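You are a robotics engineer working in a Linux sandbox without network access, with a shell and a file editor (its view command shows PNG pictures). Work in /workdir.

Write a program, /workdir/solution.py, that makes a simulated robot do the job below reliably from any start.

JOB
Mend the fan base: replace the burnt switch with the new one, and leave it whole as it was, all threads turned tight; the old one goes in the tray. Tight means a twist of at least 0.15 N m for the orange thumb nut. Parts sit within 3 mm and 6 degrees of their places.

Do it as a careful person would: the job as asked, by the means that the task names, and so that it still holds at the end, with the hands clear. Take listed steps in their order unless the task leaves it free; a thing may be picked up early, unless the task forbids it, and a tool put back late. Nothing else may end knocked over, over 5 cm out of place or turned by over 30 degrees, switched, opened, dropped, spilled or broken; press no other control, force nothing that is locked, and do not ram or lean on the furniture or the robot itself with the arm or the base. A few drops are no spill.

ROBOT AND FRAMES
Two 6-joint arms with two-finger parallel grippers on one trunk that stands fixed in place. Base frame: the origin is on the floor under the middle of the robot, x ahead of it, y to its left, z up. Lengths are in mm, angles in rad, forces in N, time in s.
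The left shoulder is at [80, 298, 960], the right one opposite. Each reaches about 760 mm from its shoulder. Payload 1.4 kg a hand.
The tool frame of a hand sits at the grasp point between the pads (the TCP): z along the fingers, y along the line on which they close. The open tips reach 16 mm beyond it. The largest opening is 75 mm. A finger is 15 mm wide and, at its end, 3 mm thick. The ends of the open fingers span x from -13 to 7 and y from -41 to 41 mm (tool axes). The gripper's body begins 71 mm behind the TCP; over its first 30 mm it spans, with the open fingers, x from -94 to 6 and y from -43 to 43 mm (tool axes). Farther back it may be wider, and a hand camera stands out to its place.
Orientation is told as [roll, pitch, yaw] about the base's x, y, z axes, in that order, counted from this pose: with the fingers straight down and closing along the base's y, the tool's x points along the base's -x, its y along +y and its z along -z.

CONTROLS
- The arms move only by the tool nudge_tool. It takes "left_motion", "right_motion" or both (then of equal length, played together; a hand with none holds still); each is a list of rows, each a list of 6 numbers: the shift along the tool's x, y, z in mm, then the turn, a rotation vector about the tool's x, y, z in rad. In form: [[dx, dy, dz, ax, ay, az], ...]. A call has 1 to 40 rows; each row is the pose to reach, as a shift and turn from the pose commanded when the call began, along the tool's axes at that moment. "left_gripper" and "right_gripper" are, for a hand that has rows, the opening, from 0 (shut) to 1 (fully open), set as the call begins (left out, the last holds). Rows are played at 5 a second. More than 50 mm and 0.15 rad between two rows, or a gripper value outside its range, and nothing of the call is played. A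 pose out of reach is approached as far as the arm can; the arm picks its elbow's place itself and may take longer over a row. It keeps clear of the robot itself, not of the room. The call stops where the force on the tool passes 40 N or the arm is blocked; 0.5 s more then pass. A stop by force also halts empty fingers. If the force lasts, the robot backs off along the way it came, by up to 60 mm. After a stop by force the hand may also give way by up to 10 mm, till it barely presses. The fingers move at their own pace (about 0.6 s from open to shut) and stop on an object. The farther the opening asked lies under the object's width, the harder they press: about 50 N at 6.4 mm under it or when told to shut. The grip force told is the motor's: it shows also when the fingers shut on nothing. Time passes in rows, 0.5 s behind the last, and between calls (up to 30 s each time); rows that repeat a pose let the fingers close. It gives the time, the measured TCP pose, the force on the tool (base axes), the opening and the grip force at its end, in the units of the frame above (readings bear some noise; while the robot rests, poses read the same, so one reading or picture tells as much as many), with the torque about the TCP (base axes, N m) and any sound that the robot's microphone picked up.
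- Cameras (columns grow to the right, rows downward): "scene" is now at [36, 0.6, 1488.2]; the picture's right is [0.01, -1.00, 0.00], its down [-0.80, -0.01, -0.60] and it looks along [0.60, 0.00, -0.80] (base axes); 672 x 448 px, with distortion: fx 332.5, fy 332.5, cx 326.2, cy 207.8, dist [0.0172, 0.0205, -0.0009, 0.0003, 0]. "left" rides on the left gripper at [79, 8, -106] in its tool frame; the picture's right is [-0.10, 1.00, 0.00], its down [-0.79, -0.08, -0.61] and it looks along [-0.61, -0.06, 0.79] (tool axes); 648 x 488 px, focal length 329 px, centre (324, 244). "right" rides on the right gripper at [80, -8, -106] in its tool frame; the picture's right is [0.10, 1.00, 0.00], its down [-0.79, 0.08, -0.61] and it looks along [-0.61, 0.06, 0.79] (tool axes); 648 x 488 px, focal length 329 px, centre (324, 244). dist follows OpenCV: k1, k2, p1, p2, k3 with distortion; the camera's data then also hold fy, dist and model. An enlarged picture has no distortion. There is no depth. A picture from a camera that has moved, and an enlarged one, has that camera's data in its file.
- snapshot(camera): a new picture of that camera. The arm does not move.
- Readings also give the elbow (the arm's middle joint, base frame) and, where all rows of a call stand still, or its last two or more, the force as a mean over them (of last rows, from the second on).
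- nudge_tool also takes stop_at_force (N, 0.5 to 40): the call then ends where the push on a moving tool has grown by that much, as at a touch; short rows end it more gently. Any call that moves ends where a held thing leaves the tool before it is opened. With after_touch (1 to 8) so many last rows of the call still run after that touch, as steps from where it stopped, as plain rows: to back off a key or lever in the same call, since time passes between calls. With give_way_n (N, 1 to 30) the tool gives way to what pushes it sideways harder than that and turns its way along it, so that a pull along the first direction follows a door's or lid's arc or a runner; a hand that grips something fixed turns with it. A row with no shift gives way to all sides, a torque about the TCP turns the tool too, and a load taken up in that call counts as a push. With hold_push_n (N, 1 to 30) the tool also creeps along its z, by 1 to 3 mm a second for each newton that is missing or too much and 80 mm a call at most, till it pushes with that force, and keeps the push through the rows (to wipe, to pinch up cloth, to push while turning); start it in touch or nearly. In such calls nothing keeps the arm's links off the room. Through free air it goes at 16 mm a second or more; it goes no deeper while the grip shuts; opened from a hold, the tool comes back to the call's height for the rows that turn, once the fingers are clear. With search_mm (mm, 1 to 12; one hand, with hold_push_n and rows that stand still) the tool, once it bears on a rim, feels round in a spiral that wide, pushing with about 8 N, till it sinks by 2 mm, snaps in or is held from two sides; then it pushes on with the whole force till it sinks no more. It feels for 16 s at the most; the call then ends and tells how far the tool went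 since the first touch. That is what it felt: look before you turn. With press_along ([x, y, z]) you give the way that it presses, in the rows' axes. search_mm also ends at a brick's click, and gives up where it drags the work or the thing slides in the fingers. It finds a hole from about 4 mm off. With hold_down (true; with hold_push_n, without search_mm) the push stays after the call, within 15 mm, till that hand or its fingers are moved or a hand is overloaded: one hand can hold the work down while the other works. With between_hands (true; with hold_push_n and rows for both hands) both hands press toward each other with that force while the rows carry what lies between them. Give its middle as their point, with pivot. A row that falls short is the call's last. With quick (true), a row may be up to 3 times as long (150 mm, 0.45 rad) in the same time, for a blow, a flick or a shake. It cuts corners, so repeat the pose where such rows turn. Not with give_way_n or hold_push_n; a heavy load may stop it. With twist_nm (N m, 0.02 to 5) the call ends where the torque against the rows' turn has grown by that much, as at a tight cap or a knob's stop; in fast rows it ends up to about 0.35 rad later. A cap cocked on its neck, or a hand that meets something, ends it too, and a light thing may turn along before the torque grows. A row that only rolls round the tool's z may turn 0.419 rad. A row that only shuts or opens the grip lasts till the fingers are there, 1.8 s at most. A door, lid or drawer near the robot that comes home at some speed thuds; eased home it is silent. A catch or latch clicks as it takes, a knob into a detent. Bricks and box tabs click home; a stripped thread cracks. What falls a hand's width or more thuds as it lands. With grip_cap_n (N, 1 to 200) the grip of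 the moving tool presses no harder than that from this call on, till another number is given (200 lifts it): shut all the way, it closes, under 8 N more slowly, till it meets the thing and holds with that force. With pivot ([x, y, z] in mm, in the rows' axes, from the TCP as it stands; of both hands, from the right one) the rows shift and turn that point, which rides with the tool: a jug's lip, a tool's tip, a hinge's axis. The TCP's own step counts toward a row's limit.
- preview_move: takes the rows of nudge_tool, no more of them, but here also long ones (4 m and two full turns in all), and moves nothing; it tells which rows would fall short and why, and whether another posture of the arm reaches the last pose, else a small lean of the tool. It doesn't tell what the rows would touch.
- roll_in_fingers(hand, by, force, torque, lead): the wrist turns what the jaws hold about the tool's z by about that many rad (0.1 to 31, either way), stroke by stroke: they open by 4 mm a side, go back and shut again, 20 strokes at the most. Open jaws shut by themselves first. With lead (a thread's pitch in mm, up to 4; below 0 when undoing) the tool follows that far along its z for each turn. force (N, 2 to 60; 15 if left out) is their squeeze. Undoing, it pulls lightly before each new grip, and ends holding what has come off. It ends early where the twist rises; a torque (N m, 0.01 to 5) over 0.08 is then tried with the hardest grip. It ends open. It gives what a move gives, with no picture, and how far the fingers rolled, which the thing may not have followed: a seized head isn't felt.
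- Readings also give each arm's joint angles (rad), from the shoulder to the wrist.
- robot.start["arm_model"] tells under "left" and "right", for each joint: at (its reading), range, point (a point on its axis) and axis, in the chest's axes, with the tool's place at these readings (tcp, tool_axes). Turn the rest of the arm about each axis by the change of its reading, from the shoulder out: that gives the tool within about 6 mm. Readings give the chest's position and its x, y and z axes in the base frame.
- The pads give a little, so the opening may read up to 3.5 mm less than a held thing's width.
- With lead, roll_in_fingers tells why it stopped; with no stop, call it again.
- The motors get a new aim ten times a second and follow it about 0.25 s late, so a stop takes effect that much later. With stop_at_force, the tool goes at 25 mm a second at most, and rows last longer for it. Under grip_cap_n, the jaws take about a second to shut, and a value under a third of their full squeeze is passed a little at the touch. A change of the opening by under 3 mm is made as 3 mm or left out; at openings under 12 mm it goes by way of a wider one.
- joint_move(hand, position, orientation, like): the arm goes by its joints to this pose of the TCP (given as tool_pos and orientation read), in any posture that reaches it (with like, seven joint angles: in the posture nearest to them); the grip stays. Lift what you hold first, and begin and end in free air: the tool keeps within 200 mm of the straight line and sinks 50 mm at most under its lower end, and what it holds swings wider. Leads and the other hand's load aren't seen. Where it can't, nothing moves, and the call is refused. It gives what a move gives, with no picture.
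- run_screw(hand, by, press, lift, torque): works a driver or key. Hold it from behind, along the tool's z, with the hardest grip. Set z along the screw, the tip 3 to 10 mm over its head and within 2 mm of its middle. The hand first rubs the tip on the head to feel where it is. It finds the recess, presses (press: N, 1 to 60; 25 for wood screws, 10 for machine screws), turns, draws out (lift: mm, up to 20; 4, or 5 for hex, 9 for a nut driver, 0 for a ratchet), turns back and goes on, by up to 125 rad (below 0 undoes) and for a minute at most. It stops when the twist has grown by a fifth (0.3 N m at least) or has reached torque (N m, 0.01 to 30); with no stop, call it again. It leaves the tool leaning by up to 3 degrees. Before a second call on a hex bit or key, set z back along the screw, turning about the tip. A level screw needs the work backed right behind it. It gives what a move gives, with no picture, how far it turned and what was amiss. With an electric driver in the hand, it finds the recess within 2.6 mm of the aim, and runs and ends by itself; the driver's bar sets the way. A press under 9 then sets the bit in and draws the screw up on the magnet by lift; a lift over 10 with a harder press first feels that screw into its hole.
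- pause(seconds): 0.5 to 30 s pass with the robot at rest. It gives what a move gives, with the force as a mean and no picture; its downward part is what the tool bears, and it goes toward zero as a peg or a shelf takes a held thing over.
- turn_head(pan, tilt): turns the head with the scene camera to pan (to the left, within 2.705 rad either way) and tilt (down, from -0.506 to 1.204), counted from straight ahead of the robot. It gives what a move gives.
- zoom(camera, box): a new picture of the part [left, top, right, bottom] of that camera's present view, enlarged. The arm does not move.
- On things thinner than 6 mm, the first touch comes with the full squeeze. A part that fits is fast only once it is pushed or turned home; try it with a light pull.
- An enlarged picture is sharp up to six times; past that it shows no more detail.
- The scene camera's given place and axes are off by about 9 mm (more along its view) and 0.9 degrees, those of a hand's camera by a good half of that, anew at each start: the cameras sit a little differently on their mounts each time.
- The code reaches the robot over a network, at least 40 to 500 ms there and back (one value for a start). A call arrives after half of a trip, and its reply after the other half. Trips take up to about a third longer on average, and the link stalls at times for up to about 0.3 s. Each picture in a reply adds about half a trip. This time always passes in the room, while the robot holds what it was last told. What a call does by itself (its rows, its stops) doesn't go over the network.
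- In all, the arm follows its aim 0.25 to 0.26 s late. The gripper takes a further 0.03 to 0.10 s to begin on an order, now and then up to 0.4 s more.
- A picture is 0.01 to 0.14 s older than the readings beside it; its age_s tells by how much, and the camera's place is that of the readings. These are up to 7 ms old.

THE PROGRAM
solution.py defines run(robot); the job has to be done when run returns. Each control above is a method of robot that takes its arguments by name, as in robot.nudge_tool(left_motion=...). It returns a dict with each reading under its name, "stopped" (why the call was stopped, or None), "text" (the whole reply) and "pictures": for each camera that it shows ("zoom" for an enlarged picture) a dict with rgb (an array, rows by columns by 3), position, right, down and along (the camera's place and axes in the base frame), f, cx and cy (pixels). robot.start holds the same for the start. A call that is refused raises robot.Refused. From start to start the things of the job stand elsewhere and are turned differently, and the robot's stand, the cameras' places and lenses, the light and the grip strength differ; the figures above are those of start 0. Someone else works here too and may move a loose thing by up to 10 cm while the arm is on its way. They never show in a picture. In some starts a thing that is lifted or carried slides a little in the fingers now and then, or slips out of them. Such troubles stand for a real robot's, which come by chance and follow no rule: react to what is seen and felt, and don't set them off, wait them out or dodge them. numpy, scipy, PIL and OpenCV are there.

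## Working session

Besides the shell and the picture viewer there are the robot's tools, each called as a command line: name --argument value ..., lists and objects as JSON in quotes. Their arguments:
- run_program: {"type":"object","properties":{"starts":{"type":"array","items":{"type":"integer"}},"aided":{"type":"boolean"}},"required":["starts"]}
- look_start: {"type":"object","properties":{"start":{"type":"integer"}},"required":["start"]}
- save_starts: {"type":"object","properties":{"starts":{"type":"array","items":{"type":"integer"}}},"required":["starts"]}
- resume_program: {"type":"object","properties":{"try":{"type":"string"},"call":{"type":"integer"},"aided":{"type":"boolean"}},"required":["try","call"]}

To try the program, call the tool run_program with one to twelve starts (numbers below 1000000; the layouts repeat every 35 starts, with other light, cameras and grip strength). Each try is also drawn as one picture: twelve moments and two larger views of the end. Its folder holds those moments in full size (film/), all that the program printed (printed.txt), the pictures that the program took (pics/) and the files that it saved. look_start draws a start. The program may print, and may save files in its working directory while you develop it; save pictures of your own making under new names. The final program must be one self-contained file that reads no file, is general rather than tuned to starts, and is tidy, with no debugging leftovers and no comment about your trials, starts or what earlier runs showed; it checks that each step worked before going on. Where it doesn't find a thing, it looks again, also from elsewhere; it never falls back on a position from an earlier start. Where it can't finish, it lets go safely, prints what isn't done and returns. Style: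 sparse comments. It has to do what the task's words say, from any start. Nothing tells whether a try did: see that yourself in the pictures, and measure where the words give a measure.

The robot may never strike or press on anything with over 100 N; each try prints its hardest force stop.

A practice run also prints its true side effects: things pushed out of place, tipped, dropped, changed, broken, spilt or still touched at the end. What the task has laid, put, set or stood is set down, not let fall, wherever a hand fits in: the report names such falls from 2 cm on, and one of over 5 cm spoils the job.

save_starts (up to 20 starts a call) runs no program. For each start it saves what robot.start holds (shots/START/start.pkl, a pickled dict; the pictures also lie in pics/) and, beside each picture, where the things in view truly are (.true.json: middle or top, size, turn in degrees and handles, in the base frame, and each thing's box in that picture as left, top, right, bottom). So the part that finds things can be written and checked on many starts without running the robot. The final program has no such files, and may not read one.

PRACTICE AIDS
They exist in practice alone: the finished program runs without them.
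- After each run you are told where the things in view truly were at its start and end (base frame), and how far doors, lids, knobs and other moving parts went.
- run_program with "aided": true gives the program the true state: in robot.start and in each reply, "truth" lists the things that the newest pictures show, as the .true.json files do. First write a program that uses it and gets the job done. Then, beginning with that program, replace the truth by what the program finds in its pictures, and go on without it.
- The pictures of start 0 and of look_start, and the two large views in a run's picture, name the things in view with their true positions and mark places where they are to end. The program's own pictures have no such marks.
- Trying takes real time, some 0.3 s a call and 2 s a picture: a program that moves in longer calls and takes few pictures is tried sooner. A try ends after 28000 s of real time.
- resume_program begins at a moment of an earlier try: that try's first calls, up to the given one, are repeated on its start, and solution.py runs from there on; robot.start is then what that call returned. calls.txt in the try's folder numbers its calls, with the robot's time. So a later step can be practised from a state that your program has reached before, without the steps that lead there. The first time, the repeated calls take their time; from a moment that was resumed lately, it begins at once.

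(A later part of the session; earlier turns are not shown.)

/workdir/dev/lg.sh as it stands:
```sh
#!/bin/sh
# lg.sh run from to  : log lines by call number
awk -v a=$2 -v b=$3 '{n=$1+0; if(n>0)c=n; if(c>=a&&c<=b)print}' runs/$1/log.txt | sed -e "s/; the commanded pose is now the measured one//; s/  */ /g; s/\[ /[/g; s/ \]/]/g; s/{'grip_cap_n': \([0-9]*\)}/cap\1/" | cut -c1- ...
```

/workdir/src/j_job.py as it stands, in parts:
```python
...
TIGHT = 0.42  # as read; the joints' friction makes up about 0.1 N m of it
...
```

run_program --starts '[0,1,2,3,4,5,7,10]' --aided true

```text
start 0: the program ran to its end; ended at 1677 s after 1174 calls; force stops 0; side effects: none; picture: runs/023_start0/film.png
truly, at the start (base frame, mm): black base cover middle [530.0, 150.0, 838.0], turned -90.0 degrees; new switch middle [526.0, -195.0, 748.0], turned 176.0 degrees; orange thumb nut middle [474.0, 218.0, 828.0], turned -90.0 degrees; orange thumb nut middle [586.0, 82.0, 828.0], turned -90.0 degrees; scrap top [550.0, -104.0, 744.0], turned -175.0 degrees; switch block middle [420.0, -90.0, 745.0], turned -90.0 degrees; tray middle [550.0, -104.0, 754.0], turned -175.0 degrees
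truly, at the end (base frame, mm): black base cover middle [530.0, 150.0, 838.0], turned -90.0 degrees; orange thumb nut middle [474.0, 218.0, 828.0], turned -65.0 degrees; orange thumb nut middle [596.0, 77.0, 833.0], turned -157.0 degrees; burnt switch middle [552.0, -105.0, 755.0], turned -40.0 degrees; scrap top [551.0, -104.0, 744.0], turned -175.0 degrees; leaflet middle [777.0, 159.0, 873.0], turned -90.0 degrees; tray middle [551.0, -104.0, 754.0], turned -175.0 degrees; switch block middle [420.0, -90.0, 745.0], turned -90.0 degrees; bulb housing middle [510.0, -698.0, 781.0], turned -65.0 degrees; bulb housing middle [510.0, -780.0, 781.0], turned -105.0 degrees
failed 10 1174 Trouble(Trouble('the far thumb nut is not where it was')) [470, 861, 879, 997, 1062, 1080, 1170]

start 1: the program ran to its end; ended at 1433 s after 903 calls; force stops 0; side effects: fb nut1 is still touched; picture: runs/023_start1/film.png
truly, at the start (base frame, mm): black base cover middle [480.0, 150.0, 838.0], turned -90.0 degrees; new switch middle [337.0, 51.0, 748.0], turned 20.0 degrees; orange thumb nut middle [424.0, 218.0, 828.0], turned -90.0 degrees; orange thumb nut middle [536.0, 82.0, 828.0], turned -90.0 degrees; scrap top [478.0, -82.0, 744.0], turned 70.0 degrees; switch block middle [370.0, -90.0, 745.0], turned -90.0 degrees; tray middle [478.0, -82.0, 754.0], turned 70.0 degrees
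truly, at the end (base frame, mm): black base cover middle [481.0, 151.0, 838.0], turned -90.0 degrees; orange thumb nut middle [551.0, 64.0, 915.0], turned -180.0 degrees; burnt switch middle [478.0, -84.0, 755.0], turned -36.0 degrees; scrap top [478.0, -82.0, 744.0], turned 70.0 degrees; tray middle [478.0, -82.0, 754.0], turned 70.0 degrees; leaflet middle [772.0, 141.0, 873.0], turned -78.0 degrees; switch block middle [370.0, -90.0, 745.0], turned -90.0 degrees; bulb housing middle [460.0, -698.0, 781.0], turned -65.0 degrees; bulb housing middle [460.0, -780.0, 781.0], turned -105.0 degrees; housing board middle [460.0, -780.0, 751.0], turned -90.0 degrees
failed 10 903 Trouble(Trouble('there is no place for the far thumb nut')) [827, 862, 893, 897, 901, 902]

start 2: the program ran to its end; ended at 2085 s after 1198 calls; force stops 0; side effects: none; picture: runs/023_start2/film.png
truly, at the start (base frame, mm): black base cover middle [480.0, 150.0, 838.0], turned -90.0 degrees; new switch middle [346.0, -177.0, 748.0], turned -168.0 degrees; orange thumb nut middle [424.0, 218.0, 828.0], turned -90.0 degrees; orange thumb nut middle [536.0, 82.0, 828.0], turned -90.0 degrees; scrap top [506.0, -118.0, 744.0], turned -169.0 degrees; switch block middle [370.0, -90.0, 745.0], turned -90.0 degrees; tray middle [506.0, -118.0, 754.0], turned -169.0 degrees
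truly, at the end (base frame, mm): black base cover middle [481.0, 150.0, 838.0], turned 90.0 degrees; orange thumb nut middle [424.0, 218.0, 828.0], turned -125.0 degrees; orange thumb nut middle [536.0, 82.0, 828.0], turned -57.0 degrees; burnt switch middle [506.0, -118.0, 755.0], turned -50.0 degrees; scrap top [506.0, -118.0, 744.0], turned -170.0 degrees; tray middle [506.0, -118.0, 754.0], turned -170.0 degrees; switch block middle [370.0, -90.0, 745.0], turned -90.0 degrees; leaflet middle [760.0, 252.0, 873.0], turned -95.0 degrees; bulb housing middle [460.0, -698.0, 781.0], turned -65.0 degrees; bulb housing middle [460.0, -780.0, 781.0], turned -105.0 degrees; housing board middle [460.0, -780.0, 751.0], turned -90.0 degrees
failed 10 1198 Trouble(Trouble('the left arm: stopped in row 1 (left hand): the held thing left the tool; the commanded pose is now the measured one')) [372, 731, 1053, 1083, 1118, 1139, 1157, 1193]

start 3: the program ran to its end; ended at 889 s after 531 calls; force stops 0; side effects: none; picture: runs/023_start3/film.png
truly, at the start (base frame, mm): black base cover middle [480.0, 200.0, 838.0], turned -90.0 degrees; new switch middle [398.0, 57.0, 752.0], turned 0.0 degrees; orange thumb nut middle [424.0, 268.0, 828.0], turned -90.0 degrees; orange thumb nut middle [536.0, 132.0, 828.0], turned -90.0 degrees; scrap top [510.0, -36.0, 744.0], turned 153.0 degrees; switch block middle [370.0, -40.0, 745.0], turned -90.0 degrees; tray middle [510.0, -36.0, 754.0], turned 153.0 degrees
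truly, at the end (base frame, mm): battery carrier middle [480.0, 201.0, 807.0], turned -90.0 degrees; slim battery middle [480.0, 201.0, 829.0], turned -90.0 degrees; black base cover middle [583.0, 558.0, 762.0], turned -45.0 degrees; orange thumb nut middle [592.0, 400.0, 748.0], turned -81.0 degrees; orange thumb nut middle [550.0, 401.0, 748.0], turned -15.0 degrees; burnt switch middle [509.0, -37.0, 755.0], turned -27.0 degrees; scrap top [510.0, -36.0, 744.0], turned 153.0 degrees; bulb housing middle [460.0, -648.0, 781.0], turned -65.0 degrees; leaflet middle [752.0, 248.0, 873.0], turned -106.0 degrees; bulb housing middle [460.0, -730.0, 781.0], turned -105.0 degrees; housing board middle [460.0, -730.0, 751.0], turned -90.0 degrees; bulb housing middle [460.0, -812.0, 781.0], turned -50.0 degrees
the left arm: out of reach
the left arm: out of reach
failed 8 531 Trouble(Trouble('no hand can take the cover to its place')) [513, 517, 520, 524, 526, 530]

start 4: the program ran to its end; ended at 1409 s after 1012 calls; force stops 0; side effects: none; picture: runs/023_start4/film.png
truly, at the start (base frame, mm): black base cover middle [380.0, 150.0, 838.0], turned -90.0 degrees; new switch middle [375.0, -29.0, 748.0], turned 51.0 degrees; orange thumb nut middle [324.0, 218.0, 828.0], turned -90.0 degrees; orange thumb nut middle [436.0, 82.0, 828.0], turned -90.0 degrees; scrap top [470.0, -150.0, 744.0], turned -90.0 degrees; tray middle [470.0, -150.0, 754.0], turned -90.0 degrees; switch block middle [270.0, -90.0, 745.0], turned -90.0 degrees; leaflet middle [617.0, 256.0, 873.0], turned -81.0 degrees
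truly, at the end (base frame, mm): battery carrier middle [379.0, 150.0, 807.0], turned -90.0 degrees; black base cover middle [423.0, 155.0, 848.0], turned 89.0 degrees; burnt switch middle [471.0, -153.0, 755.0], turned -46.0 degrees; scrap top [470.0, -150.0, 744.0], turned -90.0 degrees; leaflet middle [617.0, 256.0, 873.0], turned -81.0 degrees; bulb housing middle [360.0, -698.0, 781.0], turned -65.0 degrees; switch block middle [270.0, -90.0, 745.0], turned -90.0 degrees; tray middle [470.0, -150.0, 754.0], turned -90.0 degrees; bulb housing middle [360.0, -780.0, 781.0], turned -105.0 degrees; housing board middle [360.0, -780.0, 751.0], turned -90.0 degrees; bulb housing middle [360.0, -862.0, 781.0], turned -50.0 degrees
failed 8 1012 Trouble(Trouble('no hand can take the cover to its place')) [251, 796, 912, 955, 998, 1010, 1011]

start 5: the program ran to its end; ended at 719 s after 320 calls; force stops 0; side effects: none; picture: runs/023_start5/film.png
truly, at the start (base frame, mm): black base cover middle [410.0, -127.0, 838.0], turned -135.0 degrees; new switch middle [193.0, -272.0, 748.0], turned -147.0 degrees; orange thumb nut middle [419.0, -40.0, 828.0], turned -135.0 degrees; orange thumb nut middle [402.0, -215.0, 828.0], turned -135.0 degrees; scrap top [258.0, -323.0, 744.0], turned -128.0 degrees; tray middle [258.0, -323.0, 754.0], turned -128.0 degrees; switch block middle [163.0, -219.0, 745.0], turned -135.0 degrees; leaflet middle [589.0, -303.0, 873.0], turned -128.0 degrees
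truly, at the end (base frame, mm): battery carrier middle [406.0, -562.0, 747.0], turned 75.0 degrees; slim battery middle [406.0, -563.0, 769.0], turned 75.0 degrees; black base cover middle [529.0, 136.0, 762.0], turned -135.0 degrees; new switch middle [193.0, -272.0, 748.0], turned -147.0 degrees; orange thumb nut middle [370.0, 44.0, 748.0], turned 171.0 degrees; orange thumb nut middle [341.0, -453.0, 748.0], turned -148.0 degrees; burnt switch middle [259.0, -322.0, 755.0], turned -129.0 degrees; scrap top [258.0, -323.0, 744.0], turned -128.0 degrees; switch block middle [163.0, -219.0, 745.0], turned -135.0 degrees; tray middle [258.0, -323.0, 754.0], turned -128.0 degrees; leaflet middle [589.0, -303.0, 873.0], turned -128.0 degrees
failed 6 320 Trouble(Trouble('the right arm: out of reach')) [277, 282, 288, 296, 308, 316]

start 7: the program ran to its end; ended at 264 s after 73 calls; force stops 0; side effects: fb nut0 is still touched; picture: runs/023_start7/film.png
truly, at the start (base frame, mm): black base cover middle [480.0, 150.0, 838.0], turned -90.0 degrees; orange thumb nut middle [424.0, 218.0, 828.0], turned -90.0 degrees; orange thumb nut middle [536.0, 82.0, 828.0], turned -90.0 degrees; scrap top [477.0, -85.0, 744.0], turned -106.0 degrees; switch block middle [370.0, -90.0, 745.0], turned -90.0 degrees; tray middle [477.0, -85.0, 754.0], turned -106.0 degrees
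truly, at the end (base frame, mm): black base cover middle [480.0, 150.0, 838.0], turned -90.0 degrees; orange thumb nut middle [425.0, 220.0, 903.0], turned 14.0 degrees; orange thumb nut middle [536.0, 82.0, 828.0], turned -90.0 degrees; scrap top [477.0, -85.0, 744.0], turned -106.0 degrees; tray middle [477.0, -85.0, 754.0], turned -106.0 degrees; switch block middle [370.0, -90.0, 745.0], turned -90.0 degrees; bulb housing middle [460.0, -698.0, 781.0], turned -65.0 degrees; leaflet middle [780.0, 98.0, 873.0], turned -74.0 degrees; bulb housing middle [460.0, -780.0, 781.0], turned -105.0 degrees; housing board middle [460.0, -780.0, 751.0], turned -90.0 degrees
failed 1 73 Trouble(Trouble('there is no place for the near thumb nut')) [62, 66, 69, 70, 71, 72]

start 10: the program ran to its end; ended at 1868 s after 1253 calls; force stops 5, the hardest at 41 N; side effects: none; picture: runs/023_start10/film.png
truly, at the start (base frame, mm): black base cover middle [530.0, 100.0, 838.0], turned -90.0 degrees; new switch middle [340.0, 9.0, 748.0], turned 88.0 degrees; orange thumb nut middle [474.0, 168.0, 828.0], turned -90.0 degrees; orange thumb nut middle [586.0, 32.0, 828.0], turned -90.0 degrees; scrap top [539.0, -139.0, 744.0], turned -134.0 degrees; switch block middle [420.0, -140.0, 745.0], turned -90.0 degrees; tray middle [539.0, -139.0, 754.0], turned -134.0 degrees
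truly, at the end (base frame, mm): black base cover middle [530.0, 99.0, 838.0], turned -90.0 degrees; orange thumb nut middle [474.0, 168.0, 828.0], turned -15.0 degrees; orange thumb nut middle [589.0, 45.0, 832.0], turned 62.0 degrees; burnt switch middle [541.0, -139.0, 755.0], turned -28.0 degrees; scrap top [540.0, -140.0, 744.0], turned -134.0 degrees; leaflet middle [785.0, -25.0, 873.0], turned -97.0 degrees; tray middle [540.0, -140.0, 754.0], turned -134.0 degrees; switch block middle [420.0, -140.0, 745.0], turned -90.0 degrees; bulb housing middle [510.0, -748.0, 781.0], turned -65.0 degrees
the left arm: out of reach
the left arm: stopped in row 2 (left hand): the force on the tool passed its limit at 40 N (the readings are from after the stop); the commanded pose is now the measured one
the left arm: stopped in row 3 (left hand): the force on the tool passed its limit at 40 N (the readings are from after the stop); the commanded pose is now the measured one
the left arm: stopped in row 5 (left hand): the force on the tool passed its limit at 40 N (the readings are from after the stop); the commanded pose is now the measured one
failed 10 1253 Trouble(Trouble('the far thumb nut is not where it was')) [285, 288, 313, 404, 988, 1196, 1207, 1218, 1235, 1250]
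```

```bash
cd /workdir && cat > dev/ev.sh <<'EOF'
#!/bin/sh
# ev.sh run [from] [to]: events only
sh /workdir/dev/lg.sh $1 ${2:-0} ${3:-99999} 400 | grep "=====\|TROUBLE\|PLAN\|PLACE\|SEAT\|ENTER\|TIGHT\|STARTED\|recognise\|search\|stopped" | sed -e 's/ thumb nut//; s/.* [lr] n[0-9]* .*stopped.: .\(.*\)/  & /; s/lag.*stopped.: /ST /' | cut -c1-${4:-125}
EOF
sh dev/ev.sh 023_start0 440; echo; sh dev/ev.sh 023_start7
```

```text
 450 PLAN new switch from [-21.4 -392. 8.2] tilt 90.0 yaw -15.8 right width 34.0 48.0 roll 0 lean 50 cost 5.6 stops
 469 PLACE new switch [-161.6 -146. 7.1] tilt 5.0 yaw 59.4 False
   470 805 r n23 [-166.7 -137.9 51.2] ST 'stopped in row 23 (right hand): the held thing left the tool', 'stopped in row 23 (
 470 TROUBLE the right arm: stopped in row 23 (right hand): the held thing left the tool
 478 recognise new switch 0.67 0.78 [-182.3 -134.1 5.4] tilt 90.9 yaw 29.3
 478 PLAN new switch from [-182.3 -134.1 8.2] tilt 90.0 yaw 28.8 left width 34.0 48.0 roll 0 lean 50 cost 5.2 stops
 498 PLACE new switch [-162.5 -120.9 7.1] tilt 5.0 yaw -45.6 False
 520 PLAN new switch from [-161.5 -119.4 7.1] tilt 0.0 yaw -46.6 left width 16.0 30.0 roll 0 lean 10 cost 0.26 
 547 PLACE new switch [0. -4. 39.] tilt 0.0 yaw -90.0 True
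 571 ENTER new switch [0.3 -4.5 38.6] tilt 0.1 yaw -90.4 -0.39150725241051987
 583 SEAT new switch [0.4 -4.1 38.6] tilt 0.9 yaw -90.3
===== 7 put the battery back
 583 PLAN battery from [-106.2 226.6 3.] tilt 0.0 yaw -150.3 left width 24 46 roll 0 lean 0 cost 0.16 
 606 PLACE battery [0. 0. 63.] tilt 0.0 yaw 0.0 True
 631 ENTER battery [-0.7 -1.2 61.1] tilt 0.3 yaw 0.4 -1.8981121940070125
 641 SEAT battery [0.8 -0.6 62.5] tilt 0.6 yaw 0.3
===== 8 put the cover back
 641 PLAN cover from [10.6 339.8 4.] tilt 0.0 yaw 29.5 left width 37 59 roll 0 lean -10 cost 0.36 
 671 PLACE cover [0. 0. 80.] tilt 0.0 yaw 0.0 True
 713 ENTER cover [-0.5 -0.9 78.] tilt 0.1 yaw 0.3 -2.019664471790975
 722 SEAT cover [0.1 -0.1 81.9] tilt 0.6 yaw 0.2
===== 9 screw on the near
 722 PLAN near from [-25.4 178. -0.5] tilt 0.0 yaw 134.4 left width 25.5 39.5 roll 0 lean -15 cost 0.14 
 752 PLACE near [-56. 68. 80.] tilt 0.0 yaw 120.0 True
 764 ENTER near [-56. 67.3 88.8] tilt 0.2 yaw 120.4 8.77193215231523
 765 STARTED [-56.7 67.6 88.9] tilt 1.1 yaw 73.9
 773 SEAT near [-55.8 69. 86.5] tilt 5.5 yaw -0.2
   839 1299 l n24 g0 [-59.3 66.1 99.8] ST 'stopped in row 8 (left hand): the torque grew by the amount asked', 'stopped in ro
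 854 TIGHT -0.06666666666667251
 857 SEAT near [-56.5 67.6 80.5] tilt 0.6 yaw 0.6
===== 10 screw on the far
 857 PLAN far from [-156.7 -48. -0.5] tilt 0.0 yaw -31.7 left width 25.5 39.5 roll 0 lean 30 cost 0.62 
 861 TROUBLE the far is not where it was
 871 recognise far 0.55 0.94 [-188.3 29. 2.1] tilt 1.1 yaw -0.8
 874 recognise far 0.6 0.32 [-178.4 27.7 3.9] tilt 84.1 yaw 89.9
 874 PLAN far from [-178.4 27.7 12.4] tilt 90.0 yaw -30.1 left width 25.5 39.5 roll 8 lean 49 cost 4.82 stops
 879 recognise far 0 0 
 879 TROUBLE the far is not where it was
 885 recognise far 0.68 0.88 [-189.9 24. 15.9] tilt 179.9 yaw 34.9
 885 PLAN far from [-189.9 24. 13.8] tilt 180.0 yaw 140.2 left width 25.5 39.5 roll 0 lean 0 cost 13.85 stops
 904 PLACE far [-42.2 241.6 13.8] tilt 177.5 yaw -104.8 False
 922 PLAN far from [-43.5 242.3 13.8] tilt 180.0 yaw -54.2 left width 25.5 39.5 roll 0 lean -35 cost 10.15 stops
 942 PLACE far [-72.2 331.1 12.8] tilt 92.5 yaw -1.0 False
 967 PLAN far from [-83.7 329.9 12.4] tilt 90.0 yaw -0.3 left width 25.5 39.5 roll -8 lean -30 cost 4.68 stops
 997 TROUBLE the fingers missed the far
1002 PLAN far from [-87.8 329.7 12.4] tilt 90.0 yaw -1.3 left width 25.5 39.5 roll -8 lean -30 cost 6.17 stops
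1007 recognise far 0.5 0.89 [-102.4 312.3 8.3] tilt 86.0 yaw 26.5
1007 PLAN far from [-102.4 312.3 12.4] tilt 90.0 yaw 26.5 left width 25.5 39.5 roll 6 lean 50 cost 4.58 stops
1042 PLACE far [-57.2 288.8 -0.4] tilt 10.0 yaw 14.4 False
1062 recognise far 0 0 
1062 TROUBLE the far is not where it was
1068 recognise far 0 0 
1072 recognise far 0.82 0.95 [-63.7 286.9 2.] tilt 1.2 yaw -0.7
1075 recognise far 0.74 0.78 [-60.7 289.2 13.5] tilt 177.6 yaw 16.9
1075 PLAN far from [-61. 289.2 13.8] tilt 180.0 yaw 64.5 left width 25.5 39.5 roll 0 lean -35 cost 10.89 stops
1080 recognise far 0 0 
1080 TROUBLE the far is not where it was
1087 recognise far 0 0 
1091 recognise far 0.83 0.98 [-63.5 287.3 16.3] tilt 178.8 yaw 141.1
1094 recognise far 0.73 0.77 [-61.4 289.2 -0.7] tilt 2.3 yaw 1.9
1094 PLAN far from [-61.1 289.2 -0.5] tilt 0.0 yaw 1.9 left width 25.5 39.5 roll 0 lean 25 cost 0.55 
1129 PLACE far [56. -68. 80.] tilt 0.0 yaw -40.0 True
1160 ENTER far [56.2 -68.2 90.4] tilt 0.6 yaw -39.8 10.448430118298347
1161 STARTED [65.1 -68.6 90.7] tilt 2.1 yaw -85.9
1169 recognise far 0 0 
1170 recognise far 0 0 
1170 TROUBLE the far is not where it was

===== 0 find the parts
 7 search leaflet 1.0 [303.3 -53. -1.2] tilt 0.0 yaw 15.2
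 7 search tray 0.73 [-4.6 -234.8 0.4] tilt 0.0 yaw 73.5
 14 recognise new switch 0.56 0.7 [114.1 -47.4 4.7] tilt 89.5 yaw 90.7
===== 1 take off the near
 62 TROUBLE there is no place for the near
 66 TROUBLE there is no place for the near
 69 TROUBLE there is no place for the near
 70 TROUBLE there is no place for the near
 71 TROUBLE there is no place for the near
 72 TROUBLE there is no place for the near
```

```bash
cd /workdir && sh dev/ev.sh 023_start1 700; echo; sh dev/ev.sh 023_start2 360 380;sh dev/ev.sh 023_start2 700; echo; sh dev/ev.sh 023_start3 490
```

```text
   743 1213 l n24 g0 [-61.5 65.3 99.1] ST 'stopped in row 7 (left hand): the torque grew by the amount asked', 'stopped in ro
 749 TIGHT -0.06666666666667251
 752 SEAT near [-56.5 67.8 80.4] tilt 0.7 yaw -0.5
===== 10 screw on the far
 752 PLAN far from [103. 201.1 -0.5] tilt 0.0 yaw 42.5 left width 25.5 39.5 roll 0 lean 20 cost 0.15 
 782 PLACE far [56. -68. 80.] tilt 0.0 yaw 8.0 True
 810 ENTER far [56.4 -68. 88.2] tilt 0.2 yaw 8.4 8.194000963295593
 811 STARTED [58. -67.6 88.5] tilt 0.4 yaw -69.7
 821 recognise far 0.52 0.37 [51.7 -86. 88.3] tilt 85.7 yaw -62.0
 821 SEAT far [51.7 -86. 88.3] tilt 85.7 yaw -2.0
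 821 PLAN far from [51.7 -86. 88.3] tilt 85.7 yaw -2.0 right width 25.5 39.5 roll -7 lean 59 cost 12.46 stops
 827 TROUBLE the far is not where it was
 838 recognise far 0.83 0.53 [64.4 -75.4 89.9] tilt 86.7 yaw 107.2
 841 recognise far 0 0 
 841 PLAN far from [64.4 -75.4 89.9] tilt 86.7 yaw 77.2 left width 15.0 29.0 roll -3 lean 20 cost 7.04 stops
 846 recognise far 0.62 0.41 [52.3 -77.1 90.2] tilt 92.0 yaw -128.6
 846 PLAN far from [52.3 -77.1 90.2] tilt 92.0 yaw -158.6 left width 15.0 29.0 roll -6 lean 17 cost 9.5 stops
 851 recognise far 0.69 0.42 [61.3 -74.6 93.] tilt 169.6 yaw -16.9
 851 PLAN far from [61.3 -74.6 93.] tilt 169.6 yaw -106.9 left width 25.5 39.5 roll -1 lean 20 cost 10.46 stops
 862 recognise far 0 0 
 862 TROUBLE the far is not where it was
 868 recognise far 0.78 0.46 [56.5 -75. 87.8] tilt 88.3 yaw -133.3
 868 PLAN far from [56.5 -75. 87.8] tilt 88.3 yaw -163.3 left width 15.0 29.0 roll 9 lean 24 cost 13.46 stops
 873 recognise far 0.83 0.9 [62.4 -78.9 102.5] tilt 150.4 yaw -143.9
 873 PLAN far from [62.4 -78.9 102.5] tilt 150.4 yaw 96.1 left width 25.5 39.5 roll 18 lean 15 cost 10.93 stops
 893 TROUBLE there is no place for the far
 897 TROUBLE there is no place for the far
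 901 TROUBLE there is no place for the far
 902 TROUBLE there is no place for the far

===== 6 fit the new switch
 362 PLAN new switch from [-124.8 -328. 8.2] tilt 90.0 yaw -168.3 left width 34.0 48.0 roll 0 lean 50 cost 5.76 stops
 367 recognise new switch 0.48 0.36 [-189.8 -373.7 3.4] tilt 94.4 yaw 176.1
 367 PLAN new switch from [-189.8 -373.7 8.2] tilt 90.0 yaw 175.0 left width 34.0 48.0 roll 0 lean 50 cost 5.53 stops
 372 recognise new switch 0 0 
 372 TROUBLE the new switch is not where it was
 380 recognise new switch 0.56 0.47 [-178.4 -352.4 5.4] tilt 94.5 yaw -175.4
 380 PLAN new switch from [-178.4 -352.4 8.2] tilt 90.0 yaw -175.8 left width 34.0 48.0 roll 0 lean 50 cost 5.5 stops
 714 ENTER cover [1.3 1.5 94.6] tilt 0.6 yaw 0.4 14.599850673591277
 731 ENTER cover [0.5 -2.1 95.3] tilt 0.6 yaw 0.2 15.272105443603209
 731 TROUBLE the cover does not go into its seat
 736 PLACE cover [0. 0. 80.] tilt 0.0 yaw 180.0 True
 774 ENTER cover [-0.6 -1.1 79.] tilt 0.5 yaw 179.8 -0.9949867777154395
 782 SEAT cover [-0.3 -1. 82.2] tilt 0.3 yaw 180.0
===== 9 screw on the near
 782 PLAN near from [-38.2 177.4 -0.5] tilt 0.0 yaw 135.0 left width 25.5 39.5 roll 0 lean -10 cost 0.13 
 803 PLACE near [-56. 68. 80.] tilt 0.0 yaw 128.0 True
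 816 ENTER near [-56.7 67.4 88.1] tilt 0.5 yaw 127.7 8.05037144047094
 817 STARTED [-58.2 66.8 88.6] tilt 0.8 yaw 66.0
 822 SEAT near [-56.4 67.6 87.5] tilt 0.3 yaw 0.1
   859 1467 l n25 g0 [-60.6 70.2 99.2] ST 'stopped in row 17 (left hand): the torque grew by the amount asked', 'stopped in r
 872 TIGHT -0.08888888888889868
 875 SEAT near [-56.3 67.6 80.5] tilt 0.9 yaw 1.2
===== 10 screw on the far
 875 PLAN far from [8.9 194.5 -0.5] tilt 0.0 yaw 60.4 left width 25.5 39.5 roll 0 lean 25 cost 0.26 
 896 PLACE far [56. -68. 80.] tilt 0.0 yaw 72.0 True
 927 ENTER far [57.3 -68.1 85.6] tilt 0.5 yaw 72.6 5.553256822819662
 928 STARTED [57.4 -68.2 84.9] tilt 0.3 yaw 26.9
 936 SEAT far [55.5 -67.3 86.5] tilt 1.2 yaw 0.3
  1052 1851 l n11 g0 [55.7 -67.2 100.2] ST 'stopped in row 11 (left hand): the torque grew by the amount asked', 'stopped in 
1053 TROUBLE the fingers caught on something by the far
1059 recognise far 0.85 0.72 [52. -69. 98.1] tilt 179.2 yaw 56.2
1059 PLAN far from [52. -69. 98.1] tilt 179.2 yaw -3.8 left width 25.5 39.5 roll -1 lean 20 cost 10.49 stops
  1083 1895 l n1 [49. -63.4 122.8] ST 'stopped in row 1 (left hand): the held thing left the tool', 'stopped in row 1 (left h
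1083 TROUBLE the left arm: stopped in row 1 (left hand): the held thing left the tool
1088 PLAN far from [53.2 -66.2 97.5] tilt 179.2 yaw -110.7 right width 25.5 39.5 roll 1 lean 55 cost 11.39 stops
  1118 1952 r n2 [56.4 -81.4 122.] ST 'stopped in row 1 (right hand): the held thing left the tool', 'stopped in row 1 (right
1118 TROUBLE the right arm: stopped in row 1 (right hand): the held thing left the tool
1126 recognise far 0.91 0.8 [56.2 -72. 81.4] tilt 1.3 yaw 0.2
1126 PLAN far from [56.2 -72. 81.4] tilt 1.3 yaw -179.8 left width 25.5 39.5 roll 1 lean 34 cost 1.37 
1139 TROUBLE the far is not where it was
1146 recognise far 0 0 
1150 recognise far 0.87 0.99 [51.2 -68.9 101.9] tilt 179.0 yaw 13.5
1153 recognise far 0 0 
1153 PLAN far from [51.2 -68.9 101.9] tilt 179.0 yaw -166.5 left width 25.5 39.5 roll 1 lean 46 cost 13.44 stops
1157 TROUBLE the far is not where it was
1166 recognise far 0.86 0.98 [51.9 -68.9 86.9] tilt 1.2 yaw 2.4
1169 recognise far 0 0 
1169 PLAN far from [51.9 -68.9 86.9] tilt 1.2 yaw 32.4 left width 25.5 39.5 roll 0 lean 21 cost 0.3 
  1193 2079 l n1 [52.4 -71.1 126.4] ST 'stopped in row 1 (left hand): the held thing left the tool', 'stopped in row 1 (left 
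1193 TROUBLE the left arm: stopped in row 1 (left hand): the held thing left the tool
<run_path>.Trouble: the left arm: stopped in row 1 (left hand): the held thing left the tool

 500 ENTER battery [0.3 0.2 61.8] tilt 0.5 yaw -0.1 -1.2422756307278178
 509 SEAT battery [-0.4 0.7 61.8] tilt 0.3 yaw 0.1
===== 8 put the cover back
 509 PLAN cover from [35.3 343.5 4.] tilt 0.0 yaw 44.9 left width 37 59 roll 0 lean 0 cost 0.09 
 513 search cover 0.78 [103.5 357.2 5.] tilt 0.0 yaw 45.0
 513 TROUBLE no hand can take the cover to its place
 517 TROUBLE no hand can take the cover to its place
 520 TROUBLE no hand can take the cover to its place
 524 TROUBLE no hand can take the cover to its place
 526 TROUBLE no hand can take the cover to its place
 530 TROUBLE no hand can take the cover to its place
```

```bash
cd /workdir && sh dev/ev.sh 023_start4 230 270; sh dev/ev.sh 023_start4 540; echo; sh dev/ev.sh 023_start5 268; echo; sh dev/ev.sh 023_start10 270 420;  sh dev/ev.sh 023_start10 900
```

```text
 251 TROUBLE the fingers missed the burnt switch
 255 PLAN burnt switch from [0. -4. 39.] tilt 0.0 yaw -90.0 left width 16.0 30.0 roll 0 lean 30 cost 1.33 
 566 ENTER cover [16.2 2.2 98.] tilt 3.8 yaw 0.2 18.02908654460748
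 612 ENTER cover [15.3 1.4 98.5] tilt 3.6 yaw 0.1 18.463031816602665
 658 ENTER cover [15.6 2.2 97.6] tilt 3.6 yaw 0.2 17.57868759390442
 704 ENTER cover [15.2 2.6 97.1] tilt 4.0 yaw -0.1 17.092079122488713
 750 ENTER cover [14.6 3. 96.6] tilt 3.9 yaw -0.1 16.619543952566687
 796 ENTER cover [15.7 -0.4 98.] tilt 4.2 yaw 0.1 18.03477994189734
 796 TROUBLE the cover does not go into its seat
 804 PLACE cover [0. 0. 80.] tilt 0.0 yaw 180.0 True
 843 ENTER cover [0.4 -1.9 91.4] tilt 0.5 yaw -180.0 11.405310711817833
 873 ENTER cover [0.9 -2.3 87.] tilt 1.1 yaw -180.0 7.027045208058894
 904 ENTER cover [-1.4 -3. 83.4] tilt 2.0 yaw 179.9 3.3745812595967664
 912 TROUBLE the cover is not where it was
 921 recognise cover 0 0 
 922 recognise cover 0 0 
 923 recognise cover 0 0 
 955 TROUBLE the cover is not to be found
 964 recognise cover 0 0 
 965 recognise cover 0 0 
 966 recognise cover 0 0 
 998 TROUBLE the cover is not to be found
1007 recognise cover 0.58 0.53 [30.4 -2.5 109.5] tilt 3.2 yaw -0.9
1007 PLAN cover from [30.4 -2.5 109.5] tilt 3.2 yaw 179.1 left width 37 59 roll -1 lean 13 cost 0.15 
1010 TROUBLE no hand can take the cover to its place
1011 TROUBLE no hand can take the cover to its place

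===== 6 fit the new switch
 276 PLAN new switch from [-44.9 -251.4 8.2] tilt 90.0 yaw -101.5 right width 23.3 37.3 roll -8 lean -15 cost 13.9 stops
 277 TROUBLE the right arm: out of reach
 281 PLAN new switch from [-44.9 -251.4 8.2] tilt 90.0 yaw -101.5 right width 23.3 37.3 roll -8 lean -15 cost 15.4 stops
 282 TROUBLE the right arm: out of reach
 287 PLAN new switch from [-44.9 -251.4 8.2] tilt 90.0 yaw -101.5 right width 23.3 31.299999999999997 roll 0 lean -5 cost 15.
 288 TROUBLE the right arm: out of reach
 292 PLAN new switch from [-44.9 -251.4 8.2] tilt 90.0 yaw -101.5 left width 23.3 31.299999999999997 roll -8 lean -15 cost 15
 296 TROUBLE the left arm: out of reach
 300 PLAN new switch from [-44.9 -251.4 8.2] tilt 90.0 yaw -101.5 right width 23.3 31.299999999999997 roll 0 lean -5 cost 15.
 307 recognise new switch 0 0 
 308 recognise new switch 0 0 
 308 TROUBLE the new switch is not where it was
 315 recognise new switch 0.57 0.74 [-47.8 -250. 8.3] tilt 89.9 yaw -100.7
 315 PLAN new switch from [-47.8 -250. 8.2] tilt 90.0 yaw -101.7 right width 23.3 37.3 roll 0 lean -5 cost 15.49 stops
 316 TROUBLE the right arm: out of reach

===== 4 take out the battery
 283 PLAN battery from [0. 0. 63.] tilt 0.0 yaw 0.0 left width 24 46 roll 0 lean 10 cost 2.83 
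 285 TROUBLE the base is not to be seen
 286 PLAN battery from [0. 0. 63.] tilt 0.0 yaw 0.0 left width 24 46 roll 0 lean 10 cost 2.83 
 288 TROUBLE the base is not to be seen
 292 PLAN battery from [0. 0. 63.] tilt 0.0 yaw 0.0 left width 24 46 roll 0 lean 10 cost 2.83 
   313 627 l n1 [-2.5 2.6 126.4] ST 'stopped in row 1 (left hand): the force on the tool passed its limit at 41 N (the readin
 313 TROUBLE the left arm: stopped in row 1 (left hand): the force on the tool passed its limit at 41 N (the readings are fro
 320 PLAN battery from [0. 0. 63.] tilt 0.0 yaw 0.0 left width 24 46 roll 0 lean -10 cost 3.0 
 347 PLACE battery [-107.6 500.1 3.] tilt 0.0 yaw -135.5 True
===== 5 put the burnt switch in the tray
 372 PLAN burnt switch from [0. -4. 39.] tilt 0.0 yaw -90.0 left width 16.0 30.0 roll 0 lean 35 cost 1.84 
 397 PLACE burnt switch [1.2 -234.5 11.1] tilt 0.0 yaw -44.5 True
   404 730 l n1 [6.2 -239. 38.8] ST 'stopped in row 1 (left hand): the arm was blocked', 'stops so far': '2, the hardest at 4
 404 TROUBLE the left arm: stopped in row 1 (left hand): the arm was blocked
   407 732 l n5 [2.9 -236.6 35.8] ST 'stopped in row 2 (left hand): the force on the tool passed its limit at 40 N (the readi
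 407 PLACE burnt switch [-55.5 -170.8 7.1] tilt 0.0 yaw -15.5 False
 909 TIGHT -0.11111111111111699
 912 SEAT near [-56.2 67.3 80.5] tilt 0.8 yaw -1.2
===== 10 screw on the far
 912 PLAN far from [-15.1 176.5 -0.5] tilt 0.0 yaw -13.9 left width 25.5 39.5 roll 0 lean 30 cost 1.15 
 935 PLACE far [56. -68. 80.] tilt 0.0 yaw 72.0 True
 984 ENTER far [62.8 -67.7 95.7] tilt 0.1 yaw 73.3 15.696292608076533
 985 STARTED [88.9 -83.6 115.] tilt 7.8 yaw 26.9
   988 1500 l n5 [65.1 -73.8 109.9] ST 'stopped in row 4 (left hand): the force on the tool passed its limit at 40 N (the rea
 988 TROUBLE the left arm: stopped in row 4 (left hand): the force on the tool passed its limit at 40 N (the readings are fro
   991 1503 l n5 [61.5 -72.5 108.9] ST 'stopped in row 3 (left hand): the force on the tool passed its limit at 40 N (the rea
 991 PLAN far from [86.7 -83.8 104.1] tilt 7.1 yaw 24.4 right width 25.5 39.5 roll -7 lean 59 cost 1.32 
 998 recognise far 0.87 0.55 [57. -78.5 93.4] tilt 91.3 yaw -27.5
 998 PLAN far from [57. -78.5 93.4] tilt 91.3 yaw 2.5 right width 25.5 39.5 roll 21 lean 46 cost 9.42 stops
1001 PLAN far from [55.4 -81. 95.7] tilt 96.5 yaw 8.2 right width 25.5 39.5 roll 21 lean 49 cost 12.81 stops
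1030 PLACE far [-51.7 -395.2 13.7] tilt 170.0 yaw -173.5 False
1044 PLAN far from [-50.4 -390.2 19.3] tilt 167.5 yaw -172.9 right width 25.5 39.5 roll 1 lean -33 cost 4.93 stops
1053 PLAN far from [-51.8 -391.1 18.6] tilt 173.1 yaw -27.8 right width 25.5 39.5 roll -7 lean 53 cost 6.37 stops
1056 PLAN far from [-50.7 -394.5 18.5] tilt 179.4 yaw -136.8 right width 25.5 39.5 roll 0 lean -36 cost 6.28 stops
1078 PLACE far [-88.5 -449.8 12.8] tilt 92.5 yaw -45.9 False
1095 PLAN far from [-86.7 -451.5 12.4] tilt 90.0 yaw -46.0 right width 25.5 39.5 roll -7 lean -30 cost 1.12 
1117 PLACE far [-67. -435.4 12.4] tilt 90.0 yaw -0.5 False
1136 PLAN far from [-60.5 -434.8 12.4] tilt 90.0 yaw -0.6 right width 25.5 39.5 roll -7 lean -30 cost 1.15 
1157 PLACE far [56. -68. 80.] tilt 0.0 yaw -8.0 True
1189 ENTER far [56.4 -65.6 90.4] tilt 0.9 yaw -7.5 10.405045774146402
1190 STARTED [59. -60.9 92.6] tilt 2.0 yaw -53.6
1196 TROUBLE the far is not where it was
1202 recognise far 0.64 0.41 [92.8 -34.5 87.5] tilt 97.7 yaw -28.0
1202 PLAN far from [92.8 -34.5 87.5] tilt 97.7 yaw 2.0 right width 25.5 39.5 roll 19 lean 54 cost 15.2 stops
1207 recognise far 0 0 
1207 TROUBLE the far is not where it was
1212 recognise far 0.89 0.62 [68.5 -42.5 94.6] tilt 165.2 yaw 28.8
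1212 PLAN far from [68.5 -42.5 94.6] tilt 165.2 yaw -121.2 left width 25.5 39.5 roll -4 lean 26 cost 14.04 stops
1218 TROUBLE the far is not where it was
  1221 1792 l n5 [59.9 -37.8 146.6] ST 'stopped in row 5 (left hand): the force on the tool passed its limit at 40 N (the rea
1226 recognise far 0.83 0.59 [22. -53.2 129.2] tilt 88.5 yaw -130.9
1229 recognise far 0 0 
1229 PLAN far from [22. -53.2 129.2] tilt 88.5 yaw 139.1 right width 25.5 39.5 roll 24 lean 49 cost 13.9 stops
1235 TROUBLE the far is not where it was
1242 recognise far 0.86 0.7 [66.7 -51.9 88.6] tilt 82.6 yaw 107.4
1245 recognise far 0 0 
1245 PLAN far from [66.7 -51.9 88.6] tilt 82.6 yaw 47.4 left width 25.5 39.5 roll 3 lean 37 cost 10.28 stops
1250 recognise far 0 0 
1250 TROUBLE the far is not where it was
```

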